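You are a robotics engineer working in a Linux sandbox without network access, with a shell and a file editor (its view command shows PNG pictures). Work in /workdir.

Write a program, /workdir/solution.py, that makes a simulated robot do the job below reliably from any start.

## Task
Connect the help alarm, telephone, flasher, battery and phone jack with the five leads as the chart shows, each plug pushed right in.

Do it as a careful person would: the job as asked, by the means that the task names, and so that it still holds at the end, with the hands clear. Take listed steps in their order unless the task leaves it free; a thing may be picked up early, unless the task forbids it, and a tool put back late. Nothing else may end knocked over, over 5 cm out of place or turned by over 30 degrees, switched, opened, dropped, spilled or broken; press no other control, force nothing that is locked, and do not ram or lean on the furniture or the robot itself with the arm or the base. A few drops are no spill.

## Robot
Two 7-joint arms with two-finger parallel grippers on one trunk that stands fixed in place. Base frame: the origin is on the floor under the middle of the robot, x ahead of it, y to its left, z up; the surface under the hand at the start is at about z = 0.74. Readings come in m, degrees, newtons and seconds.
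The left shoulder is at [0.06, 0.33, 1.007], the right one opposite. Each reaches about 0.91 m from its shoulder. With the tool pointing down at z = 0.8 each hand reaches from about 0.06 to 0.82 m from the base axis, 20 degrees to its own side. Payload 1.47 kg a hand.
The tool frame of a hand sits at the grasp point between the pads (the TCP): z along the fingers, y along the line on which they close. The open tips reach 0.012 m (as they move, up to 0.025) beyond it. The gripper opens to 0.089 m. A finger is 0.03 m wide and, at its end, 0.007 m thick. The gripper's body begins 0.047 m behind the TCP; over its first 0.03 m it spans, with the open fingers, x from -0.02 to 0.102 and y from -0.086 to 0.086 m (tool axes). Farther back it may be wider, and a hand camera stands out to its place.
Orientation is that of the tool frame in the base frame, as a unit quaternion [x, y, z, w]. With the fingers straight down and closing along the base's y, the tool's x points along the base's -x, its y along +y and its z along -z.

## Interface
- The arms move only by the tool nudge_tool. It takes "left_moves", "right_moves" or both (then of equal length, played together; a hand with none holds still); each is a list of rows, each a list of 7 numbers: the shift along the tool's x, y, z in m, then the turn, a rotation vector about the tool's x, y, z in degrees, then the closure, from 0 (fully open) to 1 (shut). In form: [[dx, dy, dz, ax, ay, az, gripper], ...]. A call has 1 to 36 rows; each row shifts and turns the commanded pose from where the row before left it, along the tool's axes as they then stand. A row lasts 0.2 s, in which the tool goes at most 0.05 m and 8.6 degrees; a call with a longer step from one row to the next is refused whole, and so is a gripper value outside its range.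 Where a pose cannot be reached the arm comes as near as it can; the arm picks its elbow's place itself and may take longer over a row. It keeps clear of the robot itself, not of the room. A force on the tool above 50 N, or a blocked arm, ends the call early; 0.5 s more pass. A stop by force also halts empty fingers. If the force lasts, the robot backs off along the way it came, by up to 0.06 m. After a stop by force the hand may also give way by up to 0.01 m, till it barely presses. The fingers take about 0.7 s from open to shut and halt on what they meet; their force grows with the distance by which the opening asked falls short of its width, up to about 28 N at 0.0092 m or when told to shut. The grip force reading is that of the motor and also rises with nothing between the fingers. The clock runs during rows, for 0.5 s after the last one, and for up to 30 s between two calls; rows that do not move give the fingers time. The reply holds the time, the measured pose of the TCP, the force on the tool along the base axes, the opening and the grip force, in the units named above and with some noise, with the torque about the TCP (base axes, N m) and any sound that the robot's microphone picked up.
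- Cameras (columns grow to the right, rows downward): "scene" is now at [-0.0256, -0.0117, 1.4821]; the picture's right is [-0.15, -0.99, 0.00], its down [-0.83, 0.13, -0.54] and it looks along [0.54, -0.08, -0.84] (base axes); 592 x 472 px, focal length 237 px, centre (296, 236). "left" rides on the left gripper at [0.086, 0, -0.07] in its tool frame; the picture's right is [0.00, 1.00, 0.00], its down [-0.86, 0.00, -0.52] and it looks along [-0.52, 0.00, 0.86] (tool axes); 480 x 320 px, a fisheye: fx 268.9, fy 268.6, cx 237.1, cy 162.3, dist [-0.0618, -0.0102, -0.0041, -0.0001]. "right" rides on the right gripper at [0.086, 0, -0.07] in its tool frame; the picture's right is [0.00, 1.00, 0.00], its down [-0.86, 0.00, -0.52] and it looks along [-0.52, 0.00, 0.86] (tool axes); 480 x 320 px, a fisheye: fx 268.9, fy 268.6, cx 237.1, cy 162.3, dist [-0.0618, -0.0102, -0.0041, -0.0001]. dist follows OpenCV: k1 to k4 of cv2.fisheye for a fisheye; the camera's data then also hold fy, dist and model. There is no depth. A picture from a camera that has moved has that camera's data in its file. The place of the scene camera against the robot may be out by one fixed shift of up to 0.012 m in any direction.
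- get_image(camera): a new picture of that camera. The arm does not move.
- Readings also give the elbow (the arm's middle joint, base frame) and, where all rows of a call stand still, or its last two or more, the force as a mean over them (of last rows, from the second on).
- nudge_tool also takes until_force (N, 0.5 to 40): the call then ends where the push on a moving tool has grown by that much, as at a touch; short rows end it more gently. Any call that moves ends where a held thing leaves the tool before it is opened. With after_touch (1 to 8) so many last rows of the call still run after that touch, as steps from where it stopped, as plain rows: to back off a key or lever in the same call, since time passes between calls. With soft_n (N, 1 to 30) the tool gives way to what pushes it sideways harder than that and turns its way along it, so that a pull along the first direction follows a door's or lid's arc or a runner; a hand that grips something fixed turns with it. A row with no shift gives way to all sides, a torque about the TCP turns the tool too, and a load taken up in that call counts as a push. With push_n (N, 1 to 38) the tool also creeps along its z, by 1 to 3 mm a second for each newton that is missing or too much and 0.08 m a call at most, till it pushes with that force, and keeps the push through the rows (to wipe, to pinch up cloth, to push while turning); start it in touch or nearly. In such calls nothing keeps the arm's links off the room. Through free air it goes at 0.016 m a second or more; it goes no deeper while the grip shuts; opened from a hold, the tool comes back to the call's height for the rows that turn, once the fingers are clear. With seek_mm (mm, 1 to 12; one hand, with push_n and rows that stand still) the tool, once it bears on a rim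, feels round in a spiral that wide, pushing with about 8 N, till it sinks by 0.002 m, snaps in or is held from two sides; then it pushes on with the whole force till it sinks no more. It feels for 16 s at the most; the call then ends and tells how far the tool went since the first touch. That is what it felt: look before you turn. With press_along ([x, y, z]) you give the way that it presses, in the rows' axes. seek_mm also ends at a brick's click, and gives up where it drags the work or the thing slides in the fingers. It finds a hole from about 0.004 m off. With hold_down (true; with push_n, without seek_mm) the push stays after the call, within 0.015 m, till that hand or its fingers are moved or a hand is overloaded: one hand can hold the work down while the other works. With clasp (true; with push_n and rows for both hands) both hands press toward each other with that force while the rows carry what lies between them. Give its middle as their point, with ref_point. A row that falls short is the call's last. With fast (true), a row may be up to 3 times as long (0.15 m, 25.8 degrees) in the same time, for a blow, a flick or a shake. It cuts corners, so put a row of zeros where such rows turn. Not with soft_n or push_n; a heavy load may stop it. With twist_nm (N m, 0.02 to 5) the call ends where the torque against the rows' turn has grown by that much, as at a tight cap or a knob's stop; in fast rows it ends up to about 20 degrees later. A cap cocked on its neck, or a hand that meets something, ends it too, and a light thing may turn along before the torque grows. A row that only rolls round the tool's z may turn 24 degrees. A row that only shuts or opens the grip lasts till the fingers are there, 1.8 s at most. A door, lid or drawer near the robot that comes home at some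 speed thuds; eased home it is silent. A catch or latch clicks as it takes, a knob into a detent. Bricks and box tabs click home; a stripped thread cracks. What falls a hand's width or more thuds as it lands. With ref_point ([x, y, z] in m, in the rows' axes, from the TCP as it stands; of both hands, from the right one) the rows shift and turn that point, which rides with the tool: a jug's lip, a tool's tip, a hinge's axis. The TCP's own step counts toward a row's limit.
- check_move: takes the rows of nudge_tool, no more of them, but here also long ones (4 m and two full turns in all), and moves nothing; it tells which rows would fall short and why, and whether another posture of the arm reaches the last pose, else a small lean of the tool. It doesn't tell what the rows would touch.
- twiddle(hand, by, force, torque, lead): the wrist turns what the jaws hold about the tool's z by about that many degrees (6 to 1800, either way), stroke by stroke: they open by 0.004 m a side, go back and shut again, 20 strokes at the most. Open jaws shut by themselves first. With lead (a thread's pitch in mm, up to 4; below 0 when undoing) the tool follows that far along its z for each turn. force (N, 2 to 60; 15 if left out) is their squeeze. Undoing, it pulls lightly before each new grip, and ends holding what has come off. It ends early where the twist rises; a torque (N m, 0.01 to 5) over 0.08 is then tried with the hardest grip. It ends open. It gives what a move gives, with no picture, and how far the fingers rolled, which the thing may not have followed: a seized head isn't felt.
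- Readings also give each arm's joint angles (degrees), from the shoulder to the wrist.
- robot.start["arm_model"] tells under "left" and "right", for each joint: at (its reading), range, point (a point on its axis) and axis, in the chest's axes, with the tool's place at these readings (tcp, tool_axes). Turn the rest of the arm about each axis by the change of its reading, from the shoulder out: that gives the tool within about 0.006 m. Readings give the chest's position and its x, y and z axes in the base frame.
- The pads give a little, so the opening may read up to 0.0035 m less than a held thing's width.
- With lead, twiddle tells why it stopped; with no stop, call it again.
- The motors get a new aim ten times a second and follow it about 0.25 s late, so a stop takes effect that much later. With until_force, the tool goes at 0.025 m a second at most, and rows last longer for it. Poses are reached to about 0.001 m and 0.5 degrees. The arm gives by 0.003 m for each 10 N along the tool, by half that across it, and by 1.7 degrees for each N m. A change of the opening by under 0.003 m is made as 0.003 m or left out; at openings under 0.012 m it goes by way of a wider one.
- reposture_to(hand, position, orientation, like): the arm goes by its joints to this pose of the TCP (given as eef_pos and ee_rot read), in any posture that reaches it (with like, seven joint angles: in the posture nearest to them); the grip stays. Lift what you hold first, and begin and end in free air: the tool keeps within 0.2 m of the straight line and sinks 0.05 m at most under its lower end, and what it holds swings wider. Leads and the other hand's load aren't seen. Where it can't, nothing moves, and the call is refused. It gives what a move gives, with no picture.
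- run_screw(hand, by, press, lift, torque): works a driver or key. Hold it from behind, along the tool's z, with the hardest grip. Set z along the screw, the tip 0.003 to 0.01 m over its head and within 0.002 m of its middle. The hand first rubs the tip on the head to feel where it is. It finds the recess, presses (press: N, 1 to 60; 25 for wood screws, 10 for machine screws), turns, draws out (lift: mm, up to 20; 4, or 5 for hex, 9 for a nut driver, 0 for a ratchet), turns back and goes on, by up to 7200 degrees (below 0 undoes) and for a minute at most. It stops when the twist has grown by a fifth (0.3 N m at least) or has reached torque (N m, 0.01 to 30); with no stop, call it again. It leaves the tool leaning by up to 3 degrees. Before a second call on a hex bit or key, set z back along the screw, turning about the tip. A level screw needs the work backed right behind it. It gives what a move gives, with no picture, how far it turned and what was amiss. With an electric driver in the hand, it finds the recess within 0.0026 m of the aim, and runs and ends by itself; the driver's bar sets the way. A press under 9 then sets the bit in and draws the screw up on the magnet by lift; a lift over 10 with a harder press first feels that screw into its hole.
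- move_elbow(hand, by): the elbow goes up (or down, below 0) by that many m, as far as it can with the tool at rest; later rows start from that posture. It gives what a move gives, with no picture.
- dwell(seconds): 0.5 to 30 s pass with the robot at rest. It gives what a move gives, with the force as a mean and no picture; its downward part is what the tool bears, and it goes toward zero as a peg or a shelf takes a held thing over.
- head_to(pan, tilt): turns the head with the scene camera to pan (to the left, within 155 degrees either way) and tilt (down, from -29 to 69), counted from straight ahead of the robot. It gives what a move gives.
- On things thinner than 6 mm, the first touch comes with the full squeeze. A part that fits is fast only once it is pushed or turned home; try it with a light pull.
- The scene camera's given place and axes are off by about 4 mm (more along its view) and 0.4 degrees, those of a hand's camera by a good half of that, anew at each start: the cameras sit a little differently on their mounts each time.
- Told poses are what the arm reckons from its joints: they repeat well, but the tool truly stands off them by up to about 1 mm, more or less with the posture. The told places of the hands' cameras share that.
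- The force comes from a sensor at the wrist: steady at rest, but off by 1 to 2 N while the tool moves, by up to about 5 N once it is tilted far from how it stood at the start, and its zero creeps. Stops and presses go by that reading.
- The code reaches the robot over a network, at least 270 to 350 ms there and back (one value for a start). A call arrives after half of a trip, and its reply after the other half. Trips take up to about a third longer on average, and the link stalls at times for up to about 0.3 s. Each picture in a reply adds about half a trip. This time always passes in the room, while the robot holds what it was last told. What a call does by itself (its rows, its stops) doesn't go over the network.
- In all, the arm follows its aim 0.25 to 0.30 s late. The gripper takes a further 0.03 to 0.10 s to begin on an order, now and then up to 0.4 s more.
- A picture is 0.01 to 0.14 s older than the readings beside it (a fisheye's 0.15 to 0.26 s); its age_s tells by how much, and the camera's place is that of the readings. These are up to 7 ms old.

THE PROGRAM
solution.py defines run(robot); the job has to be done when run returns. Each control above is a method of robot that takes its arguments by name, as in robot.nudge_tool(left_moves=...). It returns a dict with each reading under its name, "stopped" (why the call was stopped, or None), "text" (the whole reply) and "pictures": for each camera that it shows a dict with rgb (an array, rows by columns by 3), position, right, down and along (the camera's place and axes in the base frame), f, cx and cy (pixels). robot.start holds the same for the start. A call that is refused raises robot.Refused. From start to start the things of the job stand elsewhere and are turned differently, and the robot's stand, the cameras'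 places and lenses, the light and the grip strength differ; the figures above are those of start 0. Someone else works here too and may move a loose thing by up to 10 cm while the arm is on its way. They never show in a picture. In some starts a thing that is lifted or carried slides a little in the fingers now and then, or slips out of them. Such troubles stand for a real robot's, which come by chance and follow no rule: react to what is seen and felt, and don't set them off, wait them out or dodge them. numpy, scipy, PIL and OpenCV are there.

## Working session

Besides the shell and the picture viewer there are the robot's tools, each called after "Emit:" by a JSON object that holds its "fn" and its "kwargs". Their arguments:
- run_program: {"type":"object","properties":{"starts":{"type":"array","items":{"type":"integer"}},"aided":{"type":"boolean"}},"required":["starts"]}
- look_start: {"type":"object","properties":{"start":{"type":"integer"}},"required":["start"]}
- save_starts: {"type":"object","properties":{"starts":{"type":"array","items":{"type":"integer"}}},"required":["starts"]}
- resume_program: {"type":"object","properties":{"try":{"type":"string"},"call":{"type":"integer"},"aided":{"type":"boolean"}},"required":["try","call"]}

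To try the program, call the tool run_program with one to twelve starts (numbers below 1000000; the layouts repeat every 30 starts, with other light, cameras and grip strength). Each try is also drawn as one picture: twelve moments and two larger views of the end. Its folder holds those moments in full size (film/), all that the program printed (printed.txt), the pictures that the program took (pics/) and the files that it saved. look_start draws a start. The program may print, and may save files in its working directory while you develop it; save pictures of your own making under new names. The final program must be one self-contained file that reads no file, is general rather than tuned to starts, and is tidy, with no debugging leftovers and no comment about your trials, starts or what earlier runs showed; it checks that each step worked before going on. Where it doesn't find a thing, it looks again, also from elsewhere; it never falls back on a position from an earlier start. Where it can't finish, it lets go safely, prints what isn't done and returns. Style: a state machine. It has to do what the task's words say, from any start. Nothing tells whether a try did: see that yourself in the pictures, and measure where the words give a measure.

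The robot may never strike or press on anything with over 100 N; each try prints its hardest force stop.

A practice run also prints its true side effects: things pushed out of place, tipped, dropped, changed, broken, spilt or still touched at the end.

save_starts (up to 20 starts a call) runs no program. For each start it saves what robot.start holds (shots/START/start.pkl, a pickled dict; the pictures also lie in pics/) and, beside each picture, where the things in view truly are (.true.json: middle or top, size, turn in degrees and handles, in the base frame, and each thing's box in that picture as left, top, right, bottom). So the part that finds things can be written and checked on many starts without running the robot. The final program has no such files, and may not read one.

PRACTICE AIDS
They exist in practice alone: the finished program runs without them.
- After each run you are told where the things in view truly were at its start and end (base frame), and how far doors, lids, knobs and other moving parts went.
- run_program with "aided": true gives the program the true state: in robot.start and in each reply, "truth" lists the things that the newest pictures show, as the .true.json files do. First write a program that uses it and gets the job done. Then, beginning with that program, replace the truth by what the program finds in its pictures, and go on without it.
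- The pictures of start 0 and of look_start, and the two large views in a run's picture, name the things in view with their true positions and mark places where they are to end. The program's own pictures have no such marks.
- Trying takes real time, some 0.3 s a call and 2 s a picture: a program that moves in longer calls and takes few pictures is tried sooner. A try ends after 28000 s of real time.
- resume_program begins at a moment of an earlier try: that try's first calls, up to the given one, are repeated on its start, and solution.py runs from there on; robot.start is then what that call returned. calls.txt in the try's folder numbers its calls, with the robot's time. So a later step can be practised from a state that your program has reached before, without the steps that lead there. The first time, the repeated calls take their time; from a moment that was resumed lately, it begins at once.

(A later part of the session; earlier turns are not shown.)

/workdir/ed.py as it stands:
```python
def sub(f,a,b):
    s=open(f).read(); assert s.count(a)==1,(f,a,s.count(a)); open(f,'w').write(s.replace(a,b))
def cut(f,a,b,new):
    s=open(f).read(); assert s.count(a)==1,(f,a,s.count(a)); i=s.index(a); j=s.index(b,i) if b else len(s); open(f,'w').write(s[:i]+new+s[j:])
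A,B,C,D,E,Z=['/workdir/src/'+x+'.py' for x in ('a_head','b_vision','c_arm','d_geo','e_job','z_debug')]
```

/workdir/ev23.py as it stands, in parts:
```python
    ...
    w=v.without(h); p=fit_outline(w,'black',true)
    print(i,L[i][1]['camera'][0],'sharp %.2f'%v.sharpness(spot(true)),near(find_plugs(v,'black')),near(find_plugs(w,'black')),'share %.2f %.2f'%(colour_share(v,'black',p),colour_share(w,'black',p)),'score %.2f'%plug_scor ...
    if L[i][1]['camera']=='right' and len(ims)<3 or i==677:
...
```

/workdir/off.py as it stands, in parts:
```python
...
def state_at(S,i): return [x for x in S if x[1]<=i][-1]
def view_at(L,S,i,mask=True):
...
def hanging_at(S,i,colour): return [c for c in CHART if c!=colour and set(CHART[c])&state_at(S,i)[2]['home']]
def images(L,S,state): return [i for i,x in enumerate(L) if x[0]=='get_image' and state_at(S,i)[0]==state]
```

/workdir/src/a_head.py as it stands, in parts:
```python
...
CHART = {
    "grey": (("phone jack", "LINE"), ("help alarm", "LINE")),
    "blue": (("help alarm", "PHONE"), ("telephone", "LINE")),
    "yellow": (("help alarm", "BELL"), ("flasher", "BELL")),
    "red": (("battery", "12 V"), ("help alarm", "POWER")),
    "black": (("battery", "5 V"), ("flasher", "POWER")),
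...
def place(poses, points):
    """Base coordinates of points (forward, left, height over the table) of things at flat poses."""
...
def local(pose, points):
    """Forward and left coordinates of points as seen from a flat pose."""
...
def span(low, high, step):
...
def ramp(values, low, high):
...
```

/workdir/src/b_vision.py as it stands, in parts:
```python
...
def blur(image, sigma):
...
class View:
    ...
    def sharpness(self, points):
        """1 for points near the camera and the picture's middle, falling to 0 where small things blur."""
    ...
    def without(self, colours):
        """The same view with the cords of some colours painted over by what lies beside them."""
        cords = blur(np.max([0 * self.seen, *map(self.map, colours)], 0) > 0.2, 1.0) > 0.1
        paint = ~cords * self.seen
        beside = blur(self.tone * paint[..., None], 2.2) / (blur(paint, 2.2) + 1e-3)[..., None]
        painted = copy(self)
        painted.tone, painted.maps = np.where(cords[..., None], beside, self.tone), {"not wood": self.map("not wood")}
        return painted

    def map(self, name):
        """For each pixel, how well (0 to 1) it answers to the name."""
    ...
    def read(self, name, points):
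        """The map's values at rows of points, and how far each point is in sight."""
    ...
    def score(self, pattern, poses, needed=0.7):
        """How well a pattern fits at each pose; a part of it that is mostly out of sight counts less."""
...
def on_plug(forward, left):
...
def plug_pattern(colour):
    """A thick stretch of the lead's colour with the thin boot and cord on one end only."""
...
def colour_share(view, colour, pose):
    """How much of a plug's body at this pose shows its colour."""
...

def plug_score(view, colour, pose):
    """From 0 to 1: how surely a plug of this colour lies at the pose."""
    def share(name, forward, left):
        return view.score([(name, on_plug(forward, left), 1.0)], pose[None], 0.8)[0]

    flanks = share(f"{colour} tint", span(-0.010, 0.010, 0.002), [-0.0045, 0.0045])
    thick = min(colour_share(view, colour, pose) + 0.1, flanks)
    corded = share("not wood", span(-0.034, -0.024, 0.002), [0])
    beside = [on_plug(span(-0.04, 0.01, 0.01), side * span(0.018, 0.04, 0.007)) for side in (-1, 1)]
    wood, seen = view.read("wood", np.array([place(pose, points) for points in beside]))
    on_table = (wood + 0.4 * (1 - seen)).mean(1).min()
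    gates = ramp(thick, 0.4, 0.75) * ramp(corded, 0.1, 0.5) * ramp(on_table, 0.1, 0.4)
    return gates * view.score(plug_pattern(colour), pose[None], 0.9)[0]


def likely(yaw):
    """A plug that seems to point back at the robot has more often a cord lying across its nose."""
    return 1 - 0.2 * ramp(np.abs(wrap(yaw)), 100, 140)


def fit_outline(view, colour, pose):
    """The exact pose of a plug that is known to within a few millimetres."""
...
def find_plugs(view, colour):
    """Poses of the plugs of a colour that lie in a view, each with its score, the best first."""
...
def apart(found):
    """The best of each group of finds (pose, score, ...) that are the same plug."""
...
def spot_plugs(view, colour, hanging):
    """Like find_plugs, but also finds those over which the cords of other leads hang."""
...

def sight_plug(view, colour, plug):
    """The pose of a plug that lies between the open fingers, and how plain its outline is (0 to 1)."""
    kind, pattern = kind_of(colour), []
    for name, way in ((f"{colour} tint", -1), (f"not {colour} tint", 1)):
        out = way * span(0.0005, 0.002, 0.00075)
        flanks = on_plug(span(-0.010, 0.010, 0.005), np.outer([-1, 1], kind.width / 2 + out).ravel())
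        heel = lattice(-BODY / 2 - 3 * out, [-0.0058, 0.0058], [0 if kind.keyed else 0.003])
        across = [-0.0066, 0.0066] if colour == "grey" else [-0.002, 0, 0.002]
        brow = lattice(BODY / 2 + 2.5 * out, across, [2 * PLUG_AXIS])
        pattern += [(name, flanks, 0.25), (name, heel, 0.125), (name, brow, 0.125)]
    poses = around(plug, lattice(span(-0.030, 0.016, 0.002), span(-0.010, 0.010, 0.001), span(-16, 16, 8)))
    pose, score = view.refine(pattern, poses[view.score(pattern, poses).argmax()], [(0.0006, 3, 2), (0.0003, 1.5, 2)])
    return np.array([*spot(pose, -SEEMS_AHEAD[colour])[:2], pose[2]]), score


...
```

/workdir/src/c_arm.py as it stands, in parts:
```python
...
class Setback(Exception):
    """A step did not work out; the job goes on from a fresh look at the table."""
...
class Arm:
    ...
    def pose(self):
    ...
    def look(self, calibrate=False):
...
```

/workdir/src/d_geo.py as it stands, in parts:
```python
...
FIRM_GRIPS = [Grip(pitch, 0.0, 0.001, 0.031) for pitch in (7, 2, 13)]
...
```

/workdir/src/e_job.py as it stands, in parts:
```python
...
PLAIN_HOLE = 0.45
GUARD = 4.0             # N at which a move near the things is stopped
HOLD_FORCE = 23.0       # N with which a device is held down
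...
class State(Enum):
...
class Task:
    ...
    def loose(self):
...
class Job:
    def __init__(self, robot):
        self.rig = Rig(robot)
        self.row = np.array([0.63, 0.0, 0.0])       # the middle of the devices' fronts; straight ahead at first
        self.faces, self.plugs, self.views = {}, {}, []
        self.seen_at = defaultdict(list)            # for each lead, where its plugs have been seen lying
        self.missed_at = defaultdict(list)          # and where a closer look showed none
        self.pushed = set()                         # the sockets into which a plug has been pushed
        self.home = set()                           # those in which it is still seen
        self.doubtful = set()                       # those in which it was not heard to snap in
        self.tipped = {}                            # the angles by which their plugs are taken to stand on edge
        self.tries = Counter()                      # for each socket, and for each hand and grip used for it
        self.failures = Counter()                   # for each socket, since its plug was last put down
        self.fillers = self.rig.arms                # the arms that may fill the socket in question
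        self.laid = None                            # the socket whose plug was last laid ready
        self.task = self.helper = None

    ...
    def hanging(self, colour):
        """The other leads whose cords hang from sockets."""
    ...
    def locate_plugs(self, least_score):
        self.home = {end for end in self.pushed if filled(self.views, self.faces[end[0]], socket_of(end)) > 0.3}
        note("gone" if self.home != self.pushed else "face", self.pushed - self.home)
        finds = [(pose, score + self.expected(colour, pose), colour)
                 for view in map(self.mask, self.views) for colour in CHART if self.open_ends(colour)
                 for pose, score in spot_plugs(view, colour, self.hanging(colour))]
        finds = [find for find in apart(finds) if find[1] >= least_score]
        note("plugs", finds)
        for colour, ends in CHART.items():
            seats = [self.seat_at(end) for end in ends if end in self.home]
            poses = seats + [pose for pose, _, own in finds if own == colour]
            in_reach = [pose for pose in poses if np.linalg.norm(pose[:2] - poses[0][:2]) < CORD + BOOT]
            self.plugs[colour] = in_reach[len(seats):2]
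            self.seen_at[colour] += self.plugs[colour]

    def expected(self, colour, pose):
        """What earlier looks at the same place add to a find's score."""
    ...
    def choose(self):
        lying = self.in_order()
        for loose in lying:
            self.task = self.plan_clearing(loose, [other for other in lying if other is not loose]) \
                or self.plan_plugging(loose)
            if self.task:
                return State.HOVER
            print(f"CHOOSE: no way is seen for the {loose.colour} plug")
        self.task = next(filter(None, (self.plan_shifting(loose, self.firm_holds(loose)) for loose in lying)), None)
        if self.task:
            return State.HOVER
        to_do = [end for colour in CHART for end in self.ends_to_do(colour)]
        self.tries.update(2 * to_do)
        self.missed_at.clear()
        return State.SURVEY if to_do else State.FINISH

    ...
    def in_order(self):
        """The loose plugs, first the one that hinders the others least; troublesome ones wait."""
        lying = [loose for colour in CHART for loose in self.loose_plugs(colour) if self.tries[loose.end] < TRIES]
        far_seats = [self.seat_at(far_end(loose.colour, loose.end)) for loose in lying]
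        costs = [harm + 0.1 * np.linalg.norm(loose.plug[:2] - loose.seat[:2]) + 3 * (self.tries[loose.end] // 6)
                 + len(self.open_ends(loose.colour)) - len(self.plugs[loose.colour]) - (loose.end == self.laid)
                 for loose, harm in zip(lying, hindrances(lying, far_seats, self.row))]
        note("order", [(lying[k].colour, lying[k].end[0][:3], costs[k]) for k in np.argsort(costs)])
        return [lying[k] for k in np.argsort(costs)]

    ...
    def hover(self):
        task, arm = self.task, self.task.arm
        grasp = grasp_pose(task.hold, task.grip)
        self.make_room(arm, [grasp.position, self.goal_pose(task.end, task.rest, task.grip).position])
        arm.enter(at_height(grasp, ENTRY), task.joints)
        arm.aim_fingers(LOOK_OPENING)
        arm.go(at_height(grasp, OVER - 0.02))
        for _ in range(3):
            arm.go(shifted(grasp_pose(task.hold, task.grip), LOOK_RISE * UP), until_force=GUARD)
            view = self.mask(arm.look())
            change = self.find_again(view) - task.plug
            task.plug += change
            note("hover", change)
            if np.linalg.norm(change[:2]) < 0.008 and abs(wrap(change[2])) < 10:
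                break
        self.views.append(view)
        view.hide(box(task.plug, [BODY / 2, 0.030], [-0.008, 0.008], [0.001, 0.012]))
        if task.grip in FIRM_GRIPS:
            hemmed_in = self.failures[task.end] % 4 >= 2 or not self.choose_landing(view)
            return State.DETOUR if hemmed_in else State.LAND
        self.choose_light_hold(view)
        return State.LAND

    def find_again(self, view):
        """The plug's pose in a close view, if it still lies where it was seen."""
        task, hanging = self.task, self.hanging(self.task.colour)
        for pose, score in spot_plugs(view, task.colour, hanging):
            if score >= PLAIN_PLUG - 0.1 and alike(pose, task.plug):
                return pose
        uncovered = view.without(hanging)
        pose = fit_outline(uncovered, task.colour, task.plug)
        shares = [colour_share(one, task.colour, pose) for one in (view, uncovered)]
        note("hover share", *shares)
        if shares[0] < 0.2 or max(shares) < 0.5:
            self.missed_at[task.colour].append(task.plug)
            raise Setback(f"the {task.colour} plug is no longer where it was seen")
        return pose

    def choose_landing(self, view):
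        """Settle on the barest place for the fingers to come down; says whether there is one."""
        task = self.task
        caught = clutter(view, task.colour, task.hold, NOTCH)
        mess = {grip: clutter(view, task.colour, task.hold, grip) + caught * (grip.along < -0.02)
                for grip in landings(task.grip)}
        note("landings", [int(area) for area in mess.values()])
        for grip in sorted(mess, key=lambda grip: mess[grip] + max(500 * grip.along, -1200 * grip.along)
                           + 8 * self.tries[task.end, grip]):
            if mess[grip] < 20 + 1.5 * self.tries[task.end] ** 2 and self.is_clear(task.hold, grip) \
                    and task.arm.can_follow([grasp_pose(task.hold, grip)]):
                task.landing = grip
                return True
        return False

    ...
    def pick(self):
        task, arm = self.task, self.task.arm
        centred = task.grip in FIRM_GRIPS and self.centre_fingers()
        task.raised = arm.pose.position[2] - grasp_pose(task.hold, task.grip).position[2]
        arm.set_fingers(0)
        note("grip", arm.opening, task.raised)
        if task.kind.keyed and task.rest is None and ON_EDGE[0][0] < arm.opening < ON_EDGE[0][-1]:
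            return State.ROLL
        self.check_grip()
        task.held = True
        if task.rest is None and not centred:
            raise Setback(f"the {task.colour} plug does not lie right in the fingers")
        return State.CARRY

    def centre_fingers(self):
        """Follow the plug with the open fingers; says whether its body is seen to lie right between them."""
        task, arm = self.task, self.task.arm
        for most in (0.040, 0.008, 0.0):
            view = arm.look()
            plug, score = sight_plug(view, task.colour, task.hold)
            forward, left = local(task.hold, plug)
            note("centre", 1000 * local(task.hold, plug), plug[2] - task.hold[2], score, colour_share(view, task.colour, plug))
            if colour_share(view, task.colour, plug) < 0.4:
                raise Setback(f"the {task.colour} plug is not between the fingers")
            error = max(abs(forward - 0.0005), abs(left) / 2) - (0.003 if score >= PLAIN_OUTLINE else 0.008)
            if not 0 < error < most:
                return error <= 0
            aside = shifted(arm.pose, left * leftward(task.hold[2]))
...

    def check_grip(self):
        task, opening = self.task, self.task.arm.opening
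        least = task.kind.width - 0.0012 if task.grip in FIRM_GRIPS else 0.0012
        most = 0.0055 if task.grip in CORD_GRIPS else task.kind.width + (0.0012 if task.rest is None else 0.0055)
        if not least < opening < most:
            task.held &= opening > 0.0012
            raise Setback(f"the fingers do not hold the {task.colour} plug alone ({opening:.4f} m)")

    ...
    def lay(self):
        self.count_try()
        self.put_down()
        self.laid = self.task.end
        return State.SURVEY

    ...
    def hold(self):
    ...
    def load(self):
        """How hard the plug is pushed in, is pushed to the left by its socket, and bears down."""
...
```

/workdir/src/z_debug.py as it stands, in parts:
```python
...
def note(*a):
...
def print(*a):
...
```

```bash
cd /workdir && python3 sbk.py 29 135 136 137 138 141 142 144 145 149 150 170 | cut -c1-330
```

```text
===== 135
77 red/bat r (0.494 -0.013 5)>(0.491 -0.101 -1) [0 0 0 0 0 0 0 0 0 0 0 0 0] L0/0.9 G12.8 LAY
100 black/bat l (0.507 -0.162 37)>(0.505 -0.236 -1) [0 0 0 0 0 0 0 0 0 0 0 0 0] L0/0.3 G12.8 LAY
398 grey/pho l (0.454 0.163 35)> [0 0 0 0 0 0 0 0 0 0 0 0 0] L0/0.1 G15.2 !swing [ 1.  0. -1. - !swing [ 0. -0. -0. - *427 the grey plug is in LINE of the ph
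===== 136
9 yellow/fla r (0.482 -0.474 -36)>(0.525 -0.323 -14) [0 0 0 0 0 0 0 0 0 0 0 0 0] L0/0.6 G12.7 LAY
96 black/bat r (0.475 -0.176 55)> [0 0 0 0 0 0 0 7 38 0 8 2 0] L0/-0.3 G12.7 !swing [-2. -0.  2. - !swing [-1. -2.  1.   *135 the black plug is in 5 V of the ba
270 yellow/hel r (0.541 -0.327 70)>(0.497 -0.174 28) [0 0 0 0 0 0 0 1 3 0 1 0 0] L7/0.1 G12.7 LAY
298 yellow/hel r (0.487 -0.196 88)>(0.437 -0.175 28) H[[00:0,20:0,60:1,25:44,72:112,48:125,88:176,36:226]] *304 HOVER: the yellow plug is out of r
312 yellow/hel l (0.491 -0.198 79)>(0.437 -0.194 -14) H[[20:0,60:3,00:0,25:47,48:114,72:103,88:186,36:220]] L20/0.9 G12.7 LAY
334 yellow/hel l (0.460 -0.219 79)>(0.467 -0.175 0) H[[48:0,20:0,00:12,25:48,36:91,60:167,72:173,88:174]] L20/0.0 G12.7 LAY
398 blue/tel l (0.497 0.309 -8)>(0.400 0.262 -5) [0 0 0 0 0 0 0 0 0 0 0 0 0] L0/-0.2 G15.2 !swing [ 0. -0. -0.   !swing [-1. -2.  1. - LAY
466 grey/pho l (0.463 0.129 -5)> [0 0 0 0 0 0 0 0 0 0 0 0 0] L0/-0.3 G14.8 !swing [ 0.  0. -0. - !swing [-2.  2.  2. - *494 the grey plug is in LINE of the ph
===== 137
79 black/bat r (0.580 -0.089 67)> [400 272 524 191 118 51 580 49 104 586 55 100 352] 83 black/bat r (0.584 -0.087 66)>(0.661 -0.150 14) H[[20:7,00:28,25:37,88:285,72:300,60:315,48:342,36:370]] L20/0.1 G13.3 LAY
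146 red/hel l (0.584 0.082 20)>(0.573 0.129 12) [0 0 0 0 0 0 0 0 0 0 0 0 0] L0/0.2 G12.7 LAY
255 yellow/hel l (0.581 -0.124 56)>(0.612 -0.055 12) H[[48:0,36:9,25:16,60:0,72:0,20:28,00:60]] L-36/-0.3 G3.1 LAY
===== 138
===== 141
307 black/fla r (0.575 -0.261 0)> [3 0 56 0 0 0 167 0 0 237 0 0 266] L0/-0.6 G12.7 *317 CARRY: the right hand did not get 
328 black/fla r (0.558 -0.346 -38)> [272 199 300 126 56 10 274 0 0 228 0 0 277] 334 black/fla r (0.555 -0.336 -36)>(0.528 -0.379 -26) H[[20:0,00:18,88:15,25:150,72:142,36:260,60:267,48:297]] L-88/2.7 *341 LAND: something lies beside the bl
350 black/fla r (0.554 -0.341 -38)>(0.528 -0.378 -39) H[[20:0,00:18,88:32,25:138,72:203,36:227,48:293,60:288]] L-88/3.1 *356 LAND: something lies beside the bl
365 black/fla r (0.558 -0.343 -39)>(0.513 -0.375 -12) H[[20:0,00:18,25:127,88:32,36:209,72:200,48:281,60:285]] L-25/6.9 *373 LAND: something lies beside the bl
382 black/fla r (0.556 -0.334 -38)>(0.518 -0.356 -40) H[[20:1,00:21,88:21,72:168,25:162,36:229,48:280,60:290]] L-88/1.2 G3.2 LAY
435 grey/pho l (0.654 0.221 -5)>(0.641 0.159 -27) [0 0 0 0 0 0 0 0 0 0 0 0 0] L0/0.1 G15.1 LAY
===== 142
366 blue/tel l (0.531 0.406 63)>(0.495 0.244 -3) *367 HOVER: reposture_to was refused: i
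373 blue/tel l (0.531 0.406 63)>(0.496 0.224 -3) H[[25:1,00:15,48:0,20:17,60:0,72:0,88:0,36:0]] L-48/-0.4 G3.6 LAY
===== 144
9 blue/tel l (0.484 0.209 -32)>(0.541 0.245 -1) [2 2 2 2 0 0 2 0 0 0 0 0 0] L0/0.6 G15.0 LAY
137 black/bat l (0.472 -0.148 57)>(0.525 -0.231 -3) [0 0 0 2 13 36 0 74 160 0 58 66 1] L0/-0.0 G12.9 LAY
288 grey/hel l (0.472 -0.030 0)>(0.400 0.019 -3) [0 0 0 0 0 0 0 0 0 0 0 0 0] L0/0.5 G14.7 LAY
===== 145
9 yellow/fla r (0.461 -0.442 12)>(0.411 -0.298 16) [0 0 0 0 0 0 0 0 0 0 0 0 0] L0/0.9 G12.8 LAY
31 yellow/hel r (0.408 -0.302 41)>(0.404 -0.190 16) [3 7 0 26 54 124 0 259 562 15 288 258 17] L0/-0.2 G12.8 !swing [ 1.  0. -1.   !swing [ 1.  1. -1.   LAY
167 black/bat r (0.509 -0.184 -5)> [158 24 297 0 0 0 413 0 0 441 0 0 396] L13/0.2 *175 PICK: the black plug is not betwee
184 black/bat r (0.509 -0.183 -2)> [137 9 264 0 0 0 404 0 0 442 0 0 415] L19/-0.6 *192 PICK: the black plug is not betwee
201 black/bat r (0.509 -0.184 -1)> 205 black/bat r (0.510 -0.184 -2)>(0.389 -0.242 -7) H[[20:0,00:23,60:0,72:0,88:0,48:20,36:152,25:170]] L20/0.4 G12.8 *215 CARRY: the right hand did not get  !clinging
230 black/bat r (0.473 -0.128 30)> [80 169 36 237 273 281 19 333 320 8 295 110 0] L-20/2.5 *236 LAND: something lies beside the bl
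===== 149
===== 150
9 grey/pho l (0.464 0.170 14)> [0 0 0 0 0 0 0 0 0 0 0 0 0] L0/0.2 G14.7 !swing [ 3. -2. -3.   !swing [ 0. -0. -0.   *39 the grey plug is in LINE of the ph
390 grey/hel r (0.491 -0.024 -81)> [236 156 301 65 21 7 404 9 46 408 20 37 337] L26/-0.4 G15.0 *406 PICK: the grey plug does not lie r
===== 170
72 yellow/hel r (0.522 -0.248 -2)>(0.520 -0.173 13) [0 0 0 0 0 0 0 0 0 0 0 0 0] L0/0.2 G12.7 LAY
93 red/bat r (0.491 -0.065 19)>(0.495 -0.118 8) [0 0 0 0 0 0 0 0 0 0 0 0 0] L0/-0.5 G13.2 LAY
116 black/bat r (0.400 -0.148 71)> [65 154 24 167 188 259 13 233 132 5 108 0 1] L54/-0.4 G0.0 *128 PICK: the fingers do not hold the 
267 black/bat r (0.373 -0.219 80)> [13 29 3 38 125 171 0 227 282 0 198 16 0] L-7/0.2 G12.7 !swing [-8.  1.  8. - !swing [ 0. -0. -0.   *317 the black plug is in 5 V of the ba
453 grey/pho l (0.472 0.176 8)> [10 17 3 17 17 15 0 7 0 0 0 0 0] L0/-0.0 G15.1 !swing [-59.  10.  61 !swing [-45.   9.  47 *495 the grey plug is in LINE of the ph
```

```bash
cd /workdir && python3 nt.py 29 188 500 530 | cut -c1-250; python3 nt.py 29 188 655 663 | cut -c1-200;  python3 nt.py 29 188 877 882 | cut -c1-200; python3 pc.py 29 188:r:237,188:r:515,188:r:661,145:r:174,145:r:170,170:r:119
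```

```text
  512 order [[black bat 0.0303]]
HOVER call 512 t 1144 real 2776 black [battery 5 V] right [ 0.3124 -0.2224 84.4   ] None [7 0.0000 0.0010 0.0310] 3.01 2 [ 58. -54. -34. 153. -23.  72. 138.]
  516 hover share 0.72 0.73
  516 hover [-0.0041 -0.0039 12.4   ]
  518 hover share 0.80 0.80
  518 hover [0.0011 0.0038 2.    ]
  518 landings [507 476 560 479 485 492 616 608 771 665 470 365 602]
DETOUR call 518 t 1162 real 2805
HOVER call 518 t 1162 real 2806 black [battery 5 V] left [ 0.3093 -0.2225 98.8   ] [ 0.5511 -0.1792  9.5   ] [0 -0.0250 0.0035 0.0180] 1.24 0 [ 43.  39.  37.  68. -23.  80.  -3.]
  524 hover share 0.88 0.89
  524 hover [ 0.0018 -0.0001  7.8   ]
  524 holds [[0.0000 33] [0.0200 32] [-0.0250 38] [-0.0360 674] [-0.0480 802] [-0.0600 816] [-0.0720 816] [-0.0880 816]]
LAND call 524 t 1178 real 2828
  526 land [0 0.0000 0.0038 0.0220] 0.0004
  527 grip 0.0000 0.0004
  527 PRINT PICK: the fingers do not hold the black plug alone (0.0000 m)
RECOVER call 527 t 1188 real 2841
SURVEY call 529 t 1199 real 2858
  658 order [[black bat 0.0151]]
HOVER call 658 t 1484 real 3321 black [battery 5 V] right [ 0.475  -0.1291 96.1   ] None [7 0.0000 0.0010 0.0310] 1.64 0 [ 79.  -7. -56. 121.   1.  60. 107.]
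  662 hover share 0.0812 0.29
  662 PRINT HOVER: the black plug is no longer where it was seen
RECOVER call 662 t 1499 real 3341
SURVEY call 662 t 1499 real 3341
  877 order [[black bat 6.02]]
HOVER call 877 t 1981 real 4050 black [battery 5 V] right [ 0.473  -0.1317 96.    ] None [7 0.0000 0.0010 0.0310] 2.71 0 [ 79.  -8. -55. 122.   1.  60. 108.]
  881 hover share 0.0091 0.25
  881 PRINT HOVER: the black plug is no longer where it was seen
RECOVER call 881 t 1994 real 4068
SURVEY call 881 t 1994 real 4068Traceback (most recent call last):
  File "/workdir/pc.py", line 5, in <module>
    s,cam,idx=a.split(':'); L,S=load(sys.argv[1],s)
    ^^^^^^^^^
ValueError: too many values to unpack (expected 3)
```

View /workdir/v/a.png

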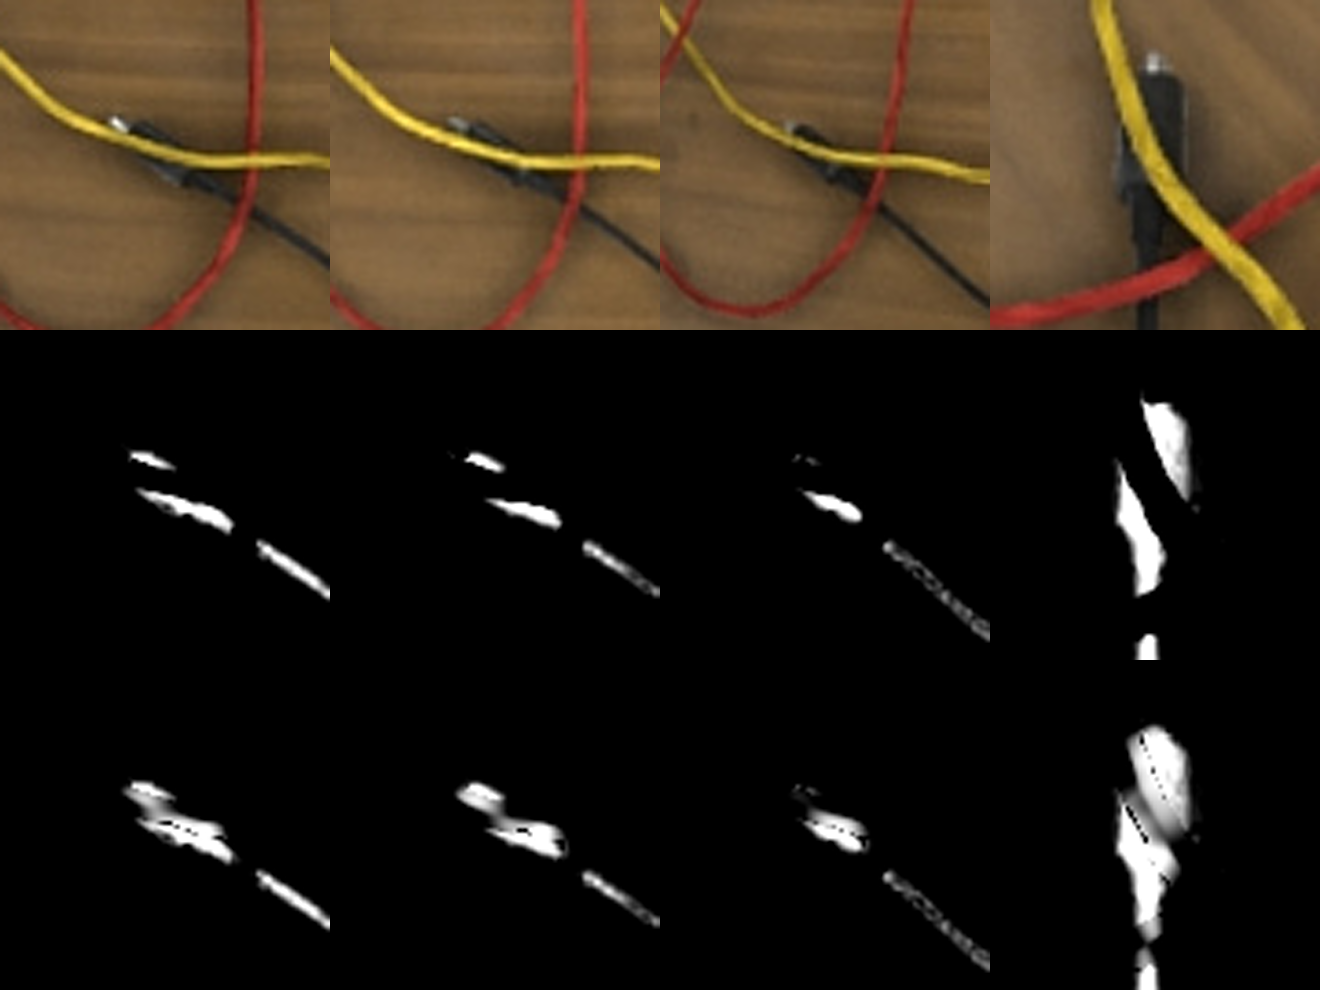

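```bash
cd /workdir && python3 pc.py 29 188:r:237,515,661 145:r:174,170 170:r:119
```

```text
(no output)
```

View /workdir/v/a.png

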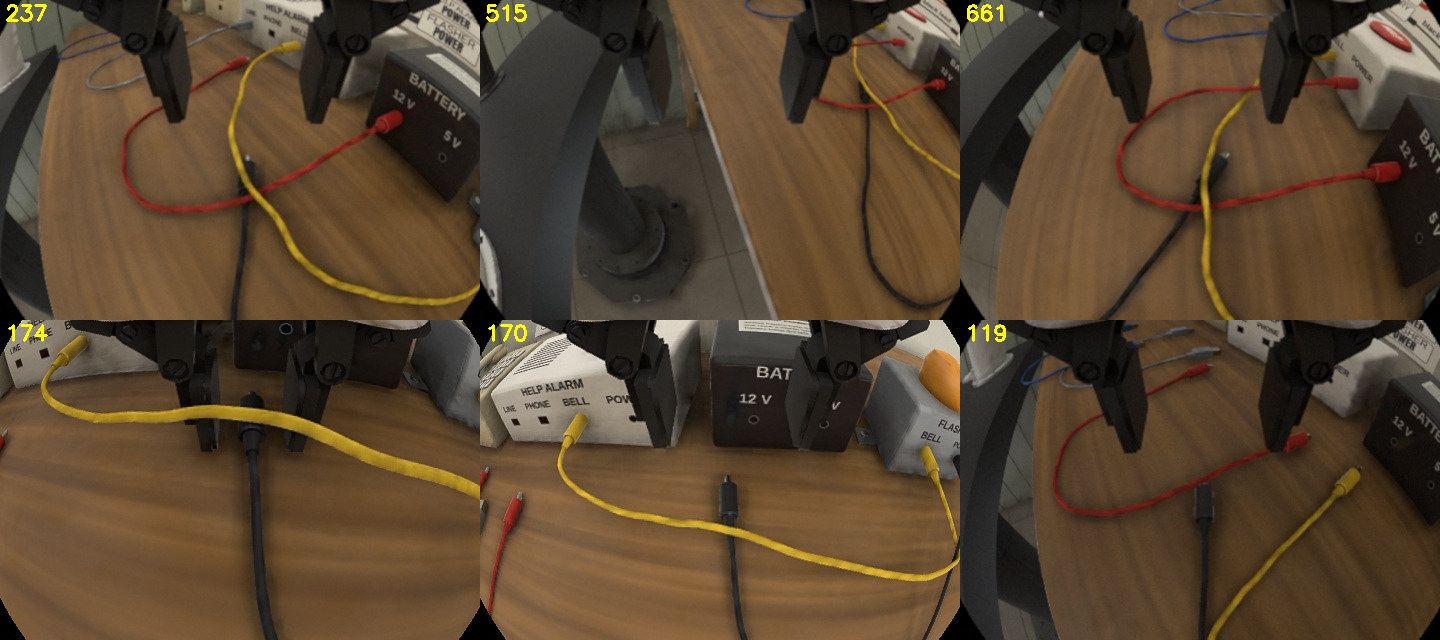

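```bash
cd /workdir && grep -E "^  (5[01][0-9]|54[0-9]|49[0-9]|194|234) plugs" runs/029_start188/notes.txt | cut -c1-260; cat > p37.py <<'EOF'
from ed import *
sub(B,'''        beside = blur(self.tone * paint[..., None], 2.2) / (blur(paint, 2.2) + 1e-3)[..., None]
''','''        weighted = np.dstack([self.tone * paint[..., None], paint])
        spread = blur(weighted, 2.2) + 0.05 * blur(weighted, 6)
        beside = spread[..., :3] / (spread[..., 3:] + 1e-4)
''')
cut(B,"def plug_score(view, colour, pose):","def likely(",'''def on_table(view, pose):
    """From 0 to 1: how surely there is wood on both sides of a pose."""
    beside = [on_plug(span(-0.04, 0.01, 0.01), side * span(0.018, 0.04, 0.007)) for side in (-1, 1)]
    wood, seen = view.read("wood", np.array([place(pose, points) for points in beside]))
    return ramp((wood + 0.4 * (1 - seen)).mean(1).min(), 0.1, 0.4)


def plug_score(view, colour, pose):
    """From 0 to 1: how surely a plug of this colour lies at the pose."""
    def share(name, forward, left):
        return view.score([(name, on_plug(forward, left), 1.0)], pose[None], 0.8)[0]

    flanks = share(f"{colour} tint", span(-0.010, 0.010, 0.002), [-0.0045, 0.0045])
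    thick = min(colour_share(view, colour, pose) + 0.1, flanks)
    corded = share("not wood", span(-0.034, -0.024, 0.002), [0])
    gates = ramp(thick, 0.4, 0.75) * ramp(corded, 0.1, 0.5) * on_table(view, pose)
    return gates * view.score(plug_pattern(colour), pose[None], 0.9)[0]


''')
EOF
python3 p37.py; cat > ev27.py <<'EOF'
from off import *
L,S=load(29,188); true=np.array([0.479,-0.125,67.]); ph=np.array([0.312,-0.223,84.])
def wood(view,pose):
    beside = [on_plug(span(-0.04, 0.01, 0.01), side * span(0.018, 0.04, 0.007)) for side in (-1, 1)]
    w, seen = view.read("wood", np.array([place(pose, points) for points in beside])); return w.mean(1).round(2),seen.mean(1).round(2)
for i in [237]+list(range(488,525))+[661]:
    if L[i][0]!='get_image': continue
    v=view_at(L,S,i); h=hanging_at(S,i,'black'); F=spot_plugs(v,'black',h); w=v.without(h)
    near=lambda t:[(p.round(3),round(float(s),2)) for p,s in F if np.linalg.norm(p[:2]-t[:2])<0.02]
    p=fit_outline(w,'black',true)
    print(i,L[i][1]['camera'][0],'true',near(true),'%.2f %.2f'%(colour_share(v,'black',p),colour_share(w,'black',p)),[(p.round(3),round(float(s),2)) for p,s in find_plugs(w,'black') if np.linalg.norm(p[:2]-true[:2])<0.02],'phantom',near(ph),*wood(v,ph))
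EOF
python3 ev27.py
```

```text
  194 plugs [[[  0.3927   0.2468 -15.    ] 1.23 blue] [[ 0.469   0.2111 16.8   ] 1.22 grey] [[  0.4193   0.3428 -15.    ] 1.22 blue] [[ 0.5304  0.0507 12.7   ] 1.18 red] [[ 0.5553 -0.0457 13.7   ] 1.18 red] [[ 0.4435  0.6604 32.9   ] 0.65 black] [[  0.3505   0
  234 plugs [[[  0.3915   0.2472 -13.8   ] 1.23 blue] [[ 0.4721  0.2103 10.8   ] 1.23 grey] [[  0.4185   0.3431 -16.    ] 1.20 blue] [[ 0.5316  0.0513 27.7   ] 1.18 red] [[ 0.4813  0.2222 31.9   ] 0.96 grey] [[ 0.4749 -0.1327 69.5   ] 0.70 black]]
  496 plugs [[[ 0.4439  0.6604 24.4   ] 0.65 black] [[ 0.4196  0.1917 55.2   ] 0.64 black] [[  0.2272   0.2543 -81.    ] 0.63 black] [[ 0.3424  0.6533 59.9   ] 0.63 black]]
  504 plugs [[[ 0.4439  0.6604 24.4   ] 0.65 black] [[ 0.4054  0.1782 63.6   ] 0.64 black] [[  0.2272   0.2543 -81.    ] 0.63 black] [[ 0.3424  0.6533 59.9   ] 0.63 black] [[   0.3489    0.6359 -106.4   ] 0.56 black] [[  0.1656   0.4501 103.2   ] 0.55 black] [
  512 plugs [[[ 0.4439  0.6604 24.4   ] 0.65 black] [[ 0.4054  0.1782 63.6   ] 0.64 black] [[  0.2272   0.2543 -81.    ] 0.63 black] [[ 0.3424  0.6533 59.9   ] 0.63 black] [[   0.3489    0.6359 -106.4   ] 0.56 black] [[  0.1656   0.4501 103.2   ] 0.55 black] [
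  545 plugs [[[ 0.4413  0.6573 20.5   ] 0.65 black] [[ 0.4069  0.178  63.    ] 0.65 black] [[  0.3437   0.6543 -98.9   ] 0.62 black] [[ 0.3127 -0.2251 84.4   ] 0.62 black] [[ 0.1995  0.3764 90.7   ] 0.60 black] [[  0.2243   0.2616 -87.    ] 0.60 black] [[ 0.35
237 r true [(array([ 0.481, -0.123, 61.8  ]), 0.44)] 0.34 0.78 [(array([ 0.481, -0.123, 61.8  ]), 0.47)] phantom [] [0. 0.] [0. 0.]
491 r true [(array([ 0.477, -0.133, 80.5  ]), 0.19)] 0.27 0.51 [(array([ 0.477, -0.133, 80.5  ]), 0.21)] phantom [] [0. 0.] [0. 0.]
492 l true [] 0.21 0.37 [] phantom [] [0. 0.] [0. 0.]
494 r true [] 0.12 0.23 [] phantom [(array([ 0.313, -0.224, 78.1  ]), 0.36)] [0.97 0.  ] [1.   0.26]
495 l true [] 0.10 0.15 [] phantom [] [0. 0.] [0. 0.]
499 l true [] 0.13 0.41 [] phantom [] [0. 0.] [0. 0.]
500 r true [] 0.16 0.50 [(array([ 0.478, -0.124, 66.   ]), 0.11)] phantom [] [0. 0.] [0. 0.]
502 l true [(array([ 0.475, -0.136, 84.4  ]), 0.07)] 0.06 0.18 [(array([ 0.475, -0.136, 84.4  ]), 0.08)] phantom [] [0. 0.] [0. 0.]
503 r true [] 0.13 0.37 [(array([ 0.478, -0.126, 66.6  ]), 0.0)] phantom [] [0. 0.] [0. 0.]
507 r true [(array([ 0.478, -0.127, 66.7  ]), 0.05)] 0.21 0.45 [(array([ 0.478, -0.127, 66.7  ]), 0.05)] phantom [] [0.67 0.  ] [0.67 0.  ]
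508 l true [(array([ 0.476, -0.131, 65.5  ]), 0.34)] 0.27 0.53 [(array([ 0.476, -0.131, 65.5  ]), 0.37)] phantom [] [0. 0.] [0. 0.]
510 r true [] 0.19 0.37 [(array([ 0.478, -0.127, 67.8  ]), 0.0)] phantom [] [0.97 0.  ] [1. 1.]
511 l true [(array([ 0.474, -0.126, 77.9  ]), 0.57)] 0.50 0.77 [(array([ 0.474, -0.126, 77.9  ]), 0.62)] phantom [] [0.99 0.  ] [1.   0.94]
515 r true [(array([ 0.478, -0.138, 70.9  ]), 0.0)] 0.11 0.42 [(array([ 0.478, -0.138, 70.9  ]), 0.0)] phantom [] [1. 0.] [1. 1.]
517 r true [(array([ 0.478, -0.129, 69.   ]), 0.77)] 0.44 0.85 [(array([ 0.478, -0.129, 69.   ]), 0.83)] phantom [] [1. 0.] [1. 1.]
523 l true [(array([ 0.478, -0.128, 69.   ]), 0.76)] 0.47 0.85 [(array([ 0.478, -0.128, 69.   ]), 0.82)] phantom [(array([ 0.309, -0.228, 76.2  ]), 0.0)] [0.97 0.  ] [1. 1.]
661 r true [] 0.34 0.52 [] phantom [] [0.67 0.  ] [0.71 0.29]
```

```bash
cd /workdir && cat > p38.py <<'EOF'
from ed import *
sub(B,"(wood + 0.4 * (1 - seen))","(wood + 0.3 * (1 - seen))")
sub(B,'''def sight_plug(view, colour, plug):''','''def occupied(views, pose):
    """How much of the place of a plug's body shows something else than wood, however it is looked at."""
    points = place(pose[None], on_plug(span(-0.010, 0.010, 0.002), [-0.0035, 0, 0.0035]))
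    reads = [view.read("not wood", points) for view in views if view.sharpness(points).min() > 0.3]
    return min((values.mean() for values, seen in reads if seen.min() > 0.9), default=0.0)


def sight_plug(view, colour, plug):''')
cut(E,"        finds = [(pose, score + self.expected(colour, pose), colour)","        for colour, ends in CHART.items():\n            seats",'''        views, finds = list(map(self.mask, self.views)), []
        for colour in filter(self.open_ends, CHART):
            own = [find for view in views for find in spot_plugs(view, colour, self.hanging(colour))]
            own += [(pose, 0.45 * occupied(views, pose)) for pose in self.seen_at[colour][::-1]]
            finds += [(pose, score + self.expected(colour, pose), colour) for pose, score in own]
            self.seen_at[colour] += [pose for pose, score in apart(own) if score > 0.8]
        finds = [find for find in apart(finds) if find[1] >= least_score]
        note("plugs", finds)
''')
sub(E,"            self.seen_at[colour] += self.plugs[colour]\n","")
sub(E,"where its plugs have been seen lying","where its plugs have plainly been seen lying")
sub(E,'''            task.plug += change
''','''            task.plug, task.hold = task.plug + change, task.hold + change
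''')
cut(E,'''        if shares[0] < 0.2 or max(shares) < 0.5:''',"    def choose_landing",'''        if shares[0] < 0.1 or max(shares) < 0.5 or on_table(view, pose) < 0.3:
            raise self.missing("where it was seen")
        return pose

    def missing(self, where):
        """The setback of not finding a plug in its place, which is trusted less from now on."""
        self.missed_at[self.task.colour].append(self.task.plug)
        return Setback(f"the {self.task.colour} plug is not {where}")

''')
sub(E,'''        note("grip", arm.opening, task.raised)
''','''        note("grip", arm.opening, task.raised)
        if arm.opening < EMPTY:
            raise self.missing("in the fingers")
''')
sub(E,"if task.grip in FIRM_GRIPS else 0.0012\n","if task.grip in FIRM_GRIPS else EMPTY\n")
sub(E,"task.held &= opening > 0.0012","task.held &= opening > EMPTY")
sub(E,"GUARD = 4.0 ","EMPTY = 0.0012          # opening under which the fingers hold nothing\nGUARD = 4.0 ")
cut(E,'''            view = arm.look()
            plug, score = sight_plug''',"            error = max(abs(forward",'''            view = arm.look()
            view, plug, score = max(((one, *sight_plug(one, task.colour, task.hold))
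                                     for one in (view, view.without(self.hanging(task.colour)))), key=lambda fit: fit[2])
            forward, left = local(task.hold, plug)
            note("centre", 1000 * local(task.hold, plug), plug[2] - task.hold[2], score, colour_share(view, task.colour, plug))
            if colour_share(view, task.colour, plug) < 0.4:
                raise self.missing("between the fingers")
''')
sub(E,"self.laid = None                            # the socket whose plug was last laid ready","self.begun = None                           # the socket for whose sake the last move was made")
sub(E,"(loose.end == self.laid)","(loose.end == self.begun)")
sub(E,"        self.laid = self.task.end\n","")
sub(E,'''            if self.task:
                return State.HOVER
            print(''','''            if self.task:
                self.begun = loose.end
                return State.HOVER
            print(''')
EOF
grep -n "task.hold\b.*=\|task.hold\[" src/e_job.py | head -20; git diff --stat 2>/dev/null | tail -1
```

```text
428:            arm.go(shifted(grasp_pose(task.hold, task.grip), LOOK_RISE * UP), until_force=GUARD)
482:                task.hold, task.grip, task.landing = hold, grip, grip
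499:            way = [grasp_pose(task.hold, grip) for grip in (task.landing._replace(along=0.0), task.grip)]
524:            note("centre", 1000 * local(task.hold, plug), plug[2] - task.hold[2], score, colour_share(view, task.colour, plug))
530:            aside = shifted(arm.pose, left * leftward(task.hold[2]))
531:            arm.go(aside, shifted(aside, forward * ahead(task.hold[2])), step=0.004, until_force=GUARD + 1)
532:            task.hold[:2] = plug[:2]
568:        arm.move(lifted, shifted(lifted, -back * ahead(task.hold[2])), until_force=GUARD)
```

```bash
cd /workdir && python3 p38.py && cat > ev28.py <<'EOF'
from off import *
from multiprocessing import Pool
def one(a):
    L,S=load(*a); out=[]; n=0
    for i in images(L,S,'pick'):
        if L[i-1][0]=='nudge_tool' and state_at(S,i)[1]!=i: continue
        t=state_at(S,i)[2]['task']; c=t['colour']; v=view_at(L,S,i,False); w=v.without(hanging_at(S,i,c)); n+=1
        (p,s),(q,r)=sight_plug(v,c,t['hold']),sight_plug(w,c,t['hold'])
        if r>s and (np.linalg.norm(p[:2]-q[:2])>0.0015 or r>s+0.05) or max(r,s)<0.72:
            out.append(f"{a} {i} {c} raw {(1000*local(t['hold'],p)).round(1)} {s:.2f} {colour_share(v,c,p):.2f} painted {(1000*local(t['hold'],q)).round(1)} {r:.2f} {colour_share(w,c,q):.2f}")
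    return out
with Pool(2) as P:
    for o in P.imap(one,[(29,s) for s in (135,136,137,138,141,142,144,145,149,150,170,188)]+[(28,s) for s in (158,120,127,130,132,133,134,140,143,148,151,154)]):
        for l in o: print(l,flush=True)
EOF
time OMP_NUM_THREADS=1 python3 ev28.py
```

```text
(29, 135) 353 blue raw [1. 0.] 0.85 1.00 painted [ 1.3 -0. ] 0.91 1.00
(29, 138) 127 black raw [-1.9  0.3] 0.79 0.98 painted [-3.9  1. ] 0.80 0.97
(29, 141) 190 blue raw [1.3 0. ] 0.87 1.00 painted [1.8 0. ] 0.92 1.00
(29, 141) 236 yellow raw [ 1.2 -2. ] 0.86 0.96 painted [ 3.2 -1.7] 0.86 0.94
(29, 145) 174 black raw [-1.9 -0.2] 0.76 0.35 painted [-2.2 -0. ] 0.83 0.83
(29, 145) 191 black raw [-2.4  0.1] 0.76 0.35 painted [-3.   0.3] 0.84 0.93
(29, 150) 400 grey raw [-6.4  4. ] 0.73 0.74 painted [-5.  2.] 0.76 0.89
(29, 170) 124 black raw [-33.7   1.9] 0.69 0.49 painted [-33.7   1.9] 0.69 0.49
(29, 188) 1040 black raw [ 5.  -2.7] 0.61 0.73 painted [5.2 1. ] 0.66 0.81
(29, 188) 1069 black raw [10.4 -1.8] 0.62 0.69 painted [ 1.6 -0.2] 0.63 0.71
(28, 120) 406 grey raw [-26.3  -3. ] 0.72 0.35 painted [9.8 3.7] 0.70 1.00
(28, 130) 354 blue raw [0.4 0.6] 0.86 1.00 painted [1.9 0.3] 0.88 1.00
(28, 133) 322 blue raw [-17.   -7.6] 0.83 1.00 painted [-13.3  -6.9] 0.84 1.00
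(28, 134) 430 blue raw [ 1.6 -0.3] 0.82 0.91 painted [ 1.9 -0.3] 0.89 1.00
(28, 140) 125 black raw [-33.4   2.7] 0.72 0.92 painted [-33.4   2.7] 0.72 0.92
(28, 148) 373 grey raw [-2.6  7.7] 0.69 0.88 painted [-12.9   6. ] 0.71 0.88
(28, 148) 508 grey raw [0.8 1.3] 0.76 0.76 painted [-0.   0.9] 0.82 0.90
(28, 154) 191 black raw [-4.4  4. ] 0.71 0.66 painted [-4.4  4. ] 0.71 0.66
(28, 154) 262 yellow raw [-23.1  -9.1] 0.56 0.11 painted [-22.1  -8.6] 0.56 0.11
real	0m19.403s
user	0m35.616s
sys	0m1.333s
```

```bash
cd /workdir && sed -i "s/        if x\[0\]=='recover'.*//; s/for o in P.imap(one,.*/for o in P.imap(one,[tuple(map(int,a.split(':'))) for a in sys.argv[1:]]):/" ev26.py && time OMP_NUM_THREADS=1 python3 ev26.py 29:188 28:158 27:121 27:126 29:141 29:145 29:136 28:148 27:128 28:140 29:150 29:170 > ev26.txt; cut -c1-130 ev26.txt
```

```text
29 188 194 views 4/8 black new [[0.478, -0.125, 65.5]] old [[0.444, 0.66, 32.9]]
29 188 254 views 4/8 black new [[0.475, -0.129, 84.1]] old [[0.441, 0.655, 36.4]]
29 188 305 views 4/8 black new [[0.478, -0.125, 65.5]] old [[0.45, 0.662, 28.2]]
29 188 355 views 4/8 black new [[0.478, -0.125, 65.5]] old [[0.443, 0.659, 36.4]]
29 188 413 views 4/8 black new [[0.478, -0.125, 65.5]] old [[0.442, 0.658, 33.7]]
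29 188 442 views 4/8 black new [[0.478, -0.125, 65.5]] old [[0.441, 0.658, 30.7]]
29 188 512 views 4/16 black new [[0.476, -0.13, 71.8]] old [[0.444, 0.66, 24.4]]
29 188 545 views 4/8 black new [[0.474, -0.132, 84.1]] old [[0.441, 0.657, 20.5]]
29 188 577 views 4/8 black new [[0.475, -0.133, 73.6]] old [[0.421, 0.074, -48.7]]
29 188 610 views 4/8 black new [[0.473, -0.137, 93.5]] old [[0.312, -0.223, 84.4]]
29 188 658 views 4/16 black new [[0.478, -0.125, 65.5]] old [[0.441, 0.659, 33.0]]
29 188 687 views 4/12 black new [[0.476, -0.13, 70.7]] old [[0.226, 0.249, 96.4]]
29 188 717 views 4/8 black new [[0.478, -0.125, 65.5]] old [[0.408, 0.181, 65.0]]
29 188 757 views 4/12 black new [[0.478, -0.125, 65.5]] old [[0.407, 0.181, 65.3]]
29 188 790 views 4/8 black new [[0.478, -0.125, 65.5]] old [[0.342, 0.634, -101.2]]
29 188 822 views 4/8 black new [[0.473, -0.133, 83.6]] old [[0.442, 0.658, 33.0]]
29 188 869 views 4/16 black new [[0.478, -0.125, 65.5]] old [[0.424, 0.197, 52.1]]
29 188 897 views 4/8 black new [[0.478, -0.125, 65.5]] old [[0.312, -0.223, 84.4]]
29 188 929 views 4/8 black new [[0.478, -0.125, 65.5]] old [[0.313, -0.223, 84.4]]
29 188 977 views 4/16 black new [[0.478, -0.125, 65.5]] old [[0.42, 0.078, -46.2]]
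29 188 998 views 4/8 black new [[0.478, -0.125, 65.5]] old [[0.44, 0.651, -98.0]]
29 188 1030 views 4/8 black new [[0.475, -0.131, 66.5]] old [[0.227, 0.248, 95.2]]
29 188 1060 views 4/8 black new [[0.478, -0.125, 65.5]] old [[0.223, 0.278, 96.4]]
29 188 1080 views 4/4 black new [[0.478, -0.125, 65.5]] old []
28 158 187 views 4/8 black new [[0.48, -0.124, 67.8]] old [[0.23, 0.239, 96.4]]
28 158 238 views 4/8 black new [[0.475, -0.136, 66.7]] old []
28 158 288 views 4/8 black new [[0.48, -0.124, 67.8]] old []
28 158 338 views 4/8 black new [[0.476, -0.131, 69.2]] old []
28 158 369 views 4/8 black new [[0.48, -0.124, 67.8]] old [[0.383, 0.091, -54.8]]
28 158 409 views 4/8 black new [[0.476, -0.13, 70.2]] old [[0.414, 0.07, -30.0]]
28 158 431 views 4/8 black new [[0.476, -0.131, 66.6]] old [[0.411, 0.071, -30.8]]
28 158 453 views 4/8 black new [[0.48, -0.124, 67.8]] old []
28 158 482 views 4/8 black new [[0.48, -0.124, 67.8]] old [[0.414, 0.07, -30.0]]
28 158 504 views 4/8 black new [[0.478, -0.128, 67.1]] old []
28 158 538 views 4/8 black new [[0.48, -0.124, 67.8]] old []
28 158 590 views 4/8 black new [[0.48, -0.124, 67.8]] old [[0.532, 0.092, 9.2]]
28 158 604 views 4/4 black new [[0.48, -0.124, 67.8]] old [[0.418, 0.192, 58.2]]
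28 158 618 views 4/4 black new [[0.48, -0.124, 67.8]] old [[0.4, 0.168, 67.4]]
28 158 632 views 4/4 black new [[0.48, -0.124, 67.8]] old [[0.4, 0.168, 67.2]]
28 158 646 views 4/4 black new [[0.48, -0.124, 67.8]] old [[0.399, 0.166, 68.8]]
28 158 660 views 4/4 black new [[0.48, -0.124, 67.8]] old [[0.419, 0.193, 57.4]]
28 158 686 views 4/4 black new [[0.48, -0.124, 67.8]] old [[0.399, 0.166, 67.8]]
28 158 708 views 4/8 black new [[0.48, -0.124, 67.8]] old [[0.414, 0.077, -48.5]]
28 158 722 views 4/4 black new [[0.48, -0.124, 67.8]] old [[0.4, 0.167, 64.3]]
28 158 744 views 4/8 black new [[0.473, -0.129, 97.4]] old [[0.416, 0.076, -46.9]]
28 158 758 views 4/4 black new [[0.48, -0.124, 67.8]] old [[0.4, 0.167, 64.6]]
28 158 772 views 4/4 black new [[0.477, -0.13, 69.1]] old [[0.4, 0.168, 65.9]]
28 158 794 views 4/8 black new [[0.48, -0.124, 67.8]] old [[0.346, 0.64, -97.2]]
28 158 802 views 4/4 black new [[0.48, -0.124, 67.8]] old [[0.399, 0.164, 68.2]]
28 158 816 views 4/4 black new [[0.48, -0.124, 67.8]] old [[0.4, 0.168, 66.5]]
28 158 830 views 4/4 black new [[0.48, -0.124, 67.8]] old []
27 121 224 views 8/8 black new [] old []
27 121 252 views 8/8 black new [] old []
27 121 272 views 4/4 black new [] old []
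29 141 402 views 4/4 black new [] old [[0.526, -0.32, 6.0]]
29 136 64 views 4/4 yellow new [[0.535, -0.326, 75.0]] old [[0.516, -0.385, -5.4]]
real	5m5.327s
user	9m27.907s
sys	0m5.909s
```

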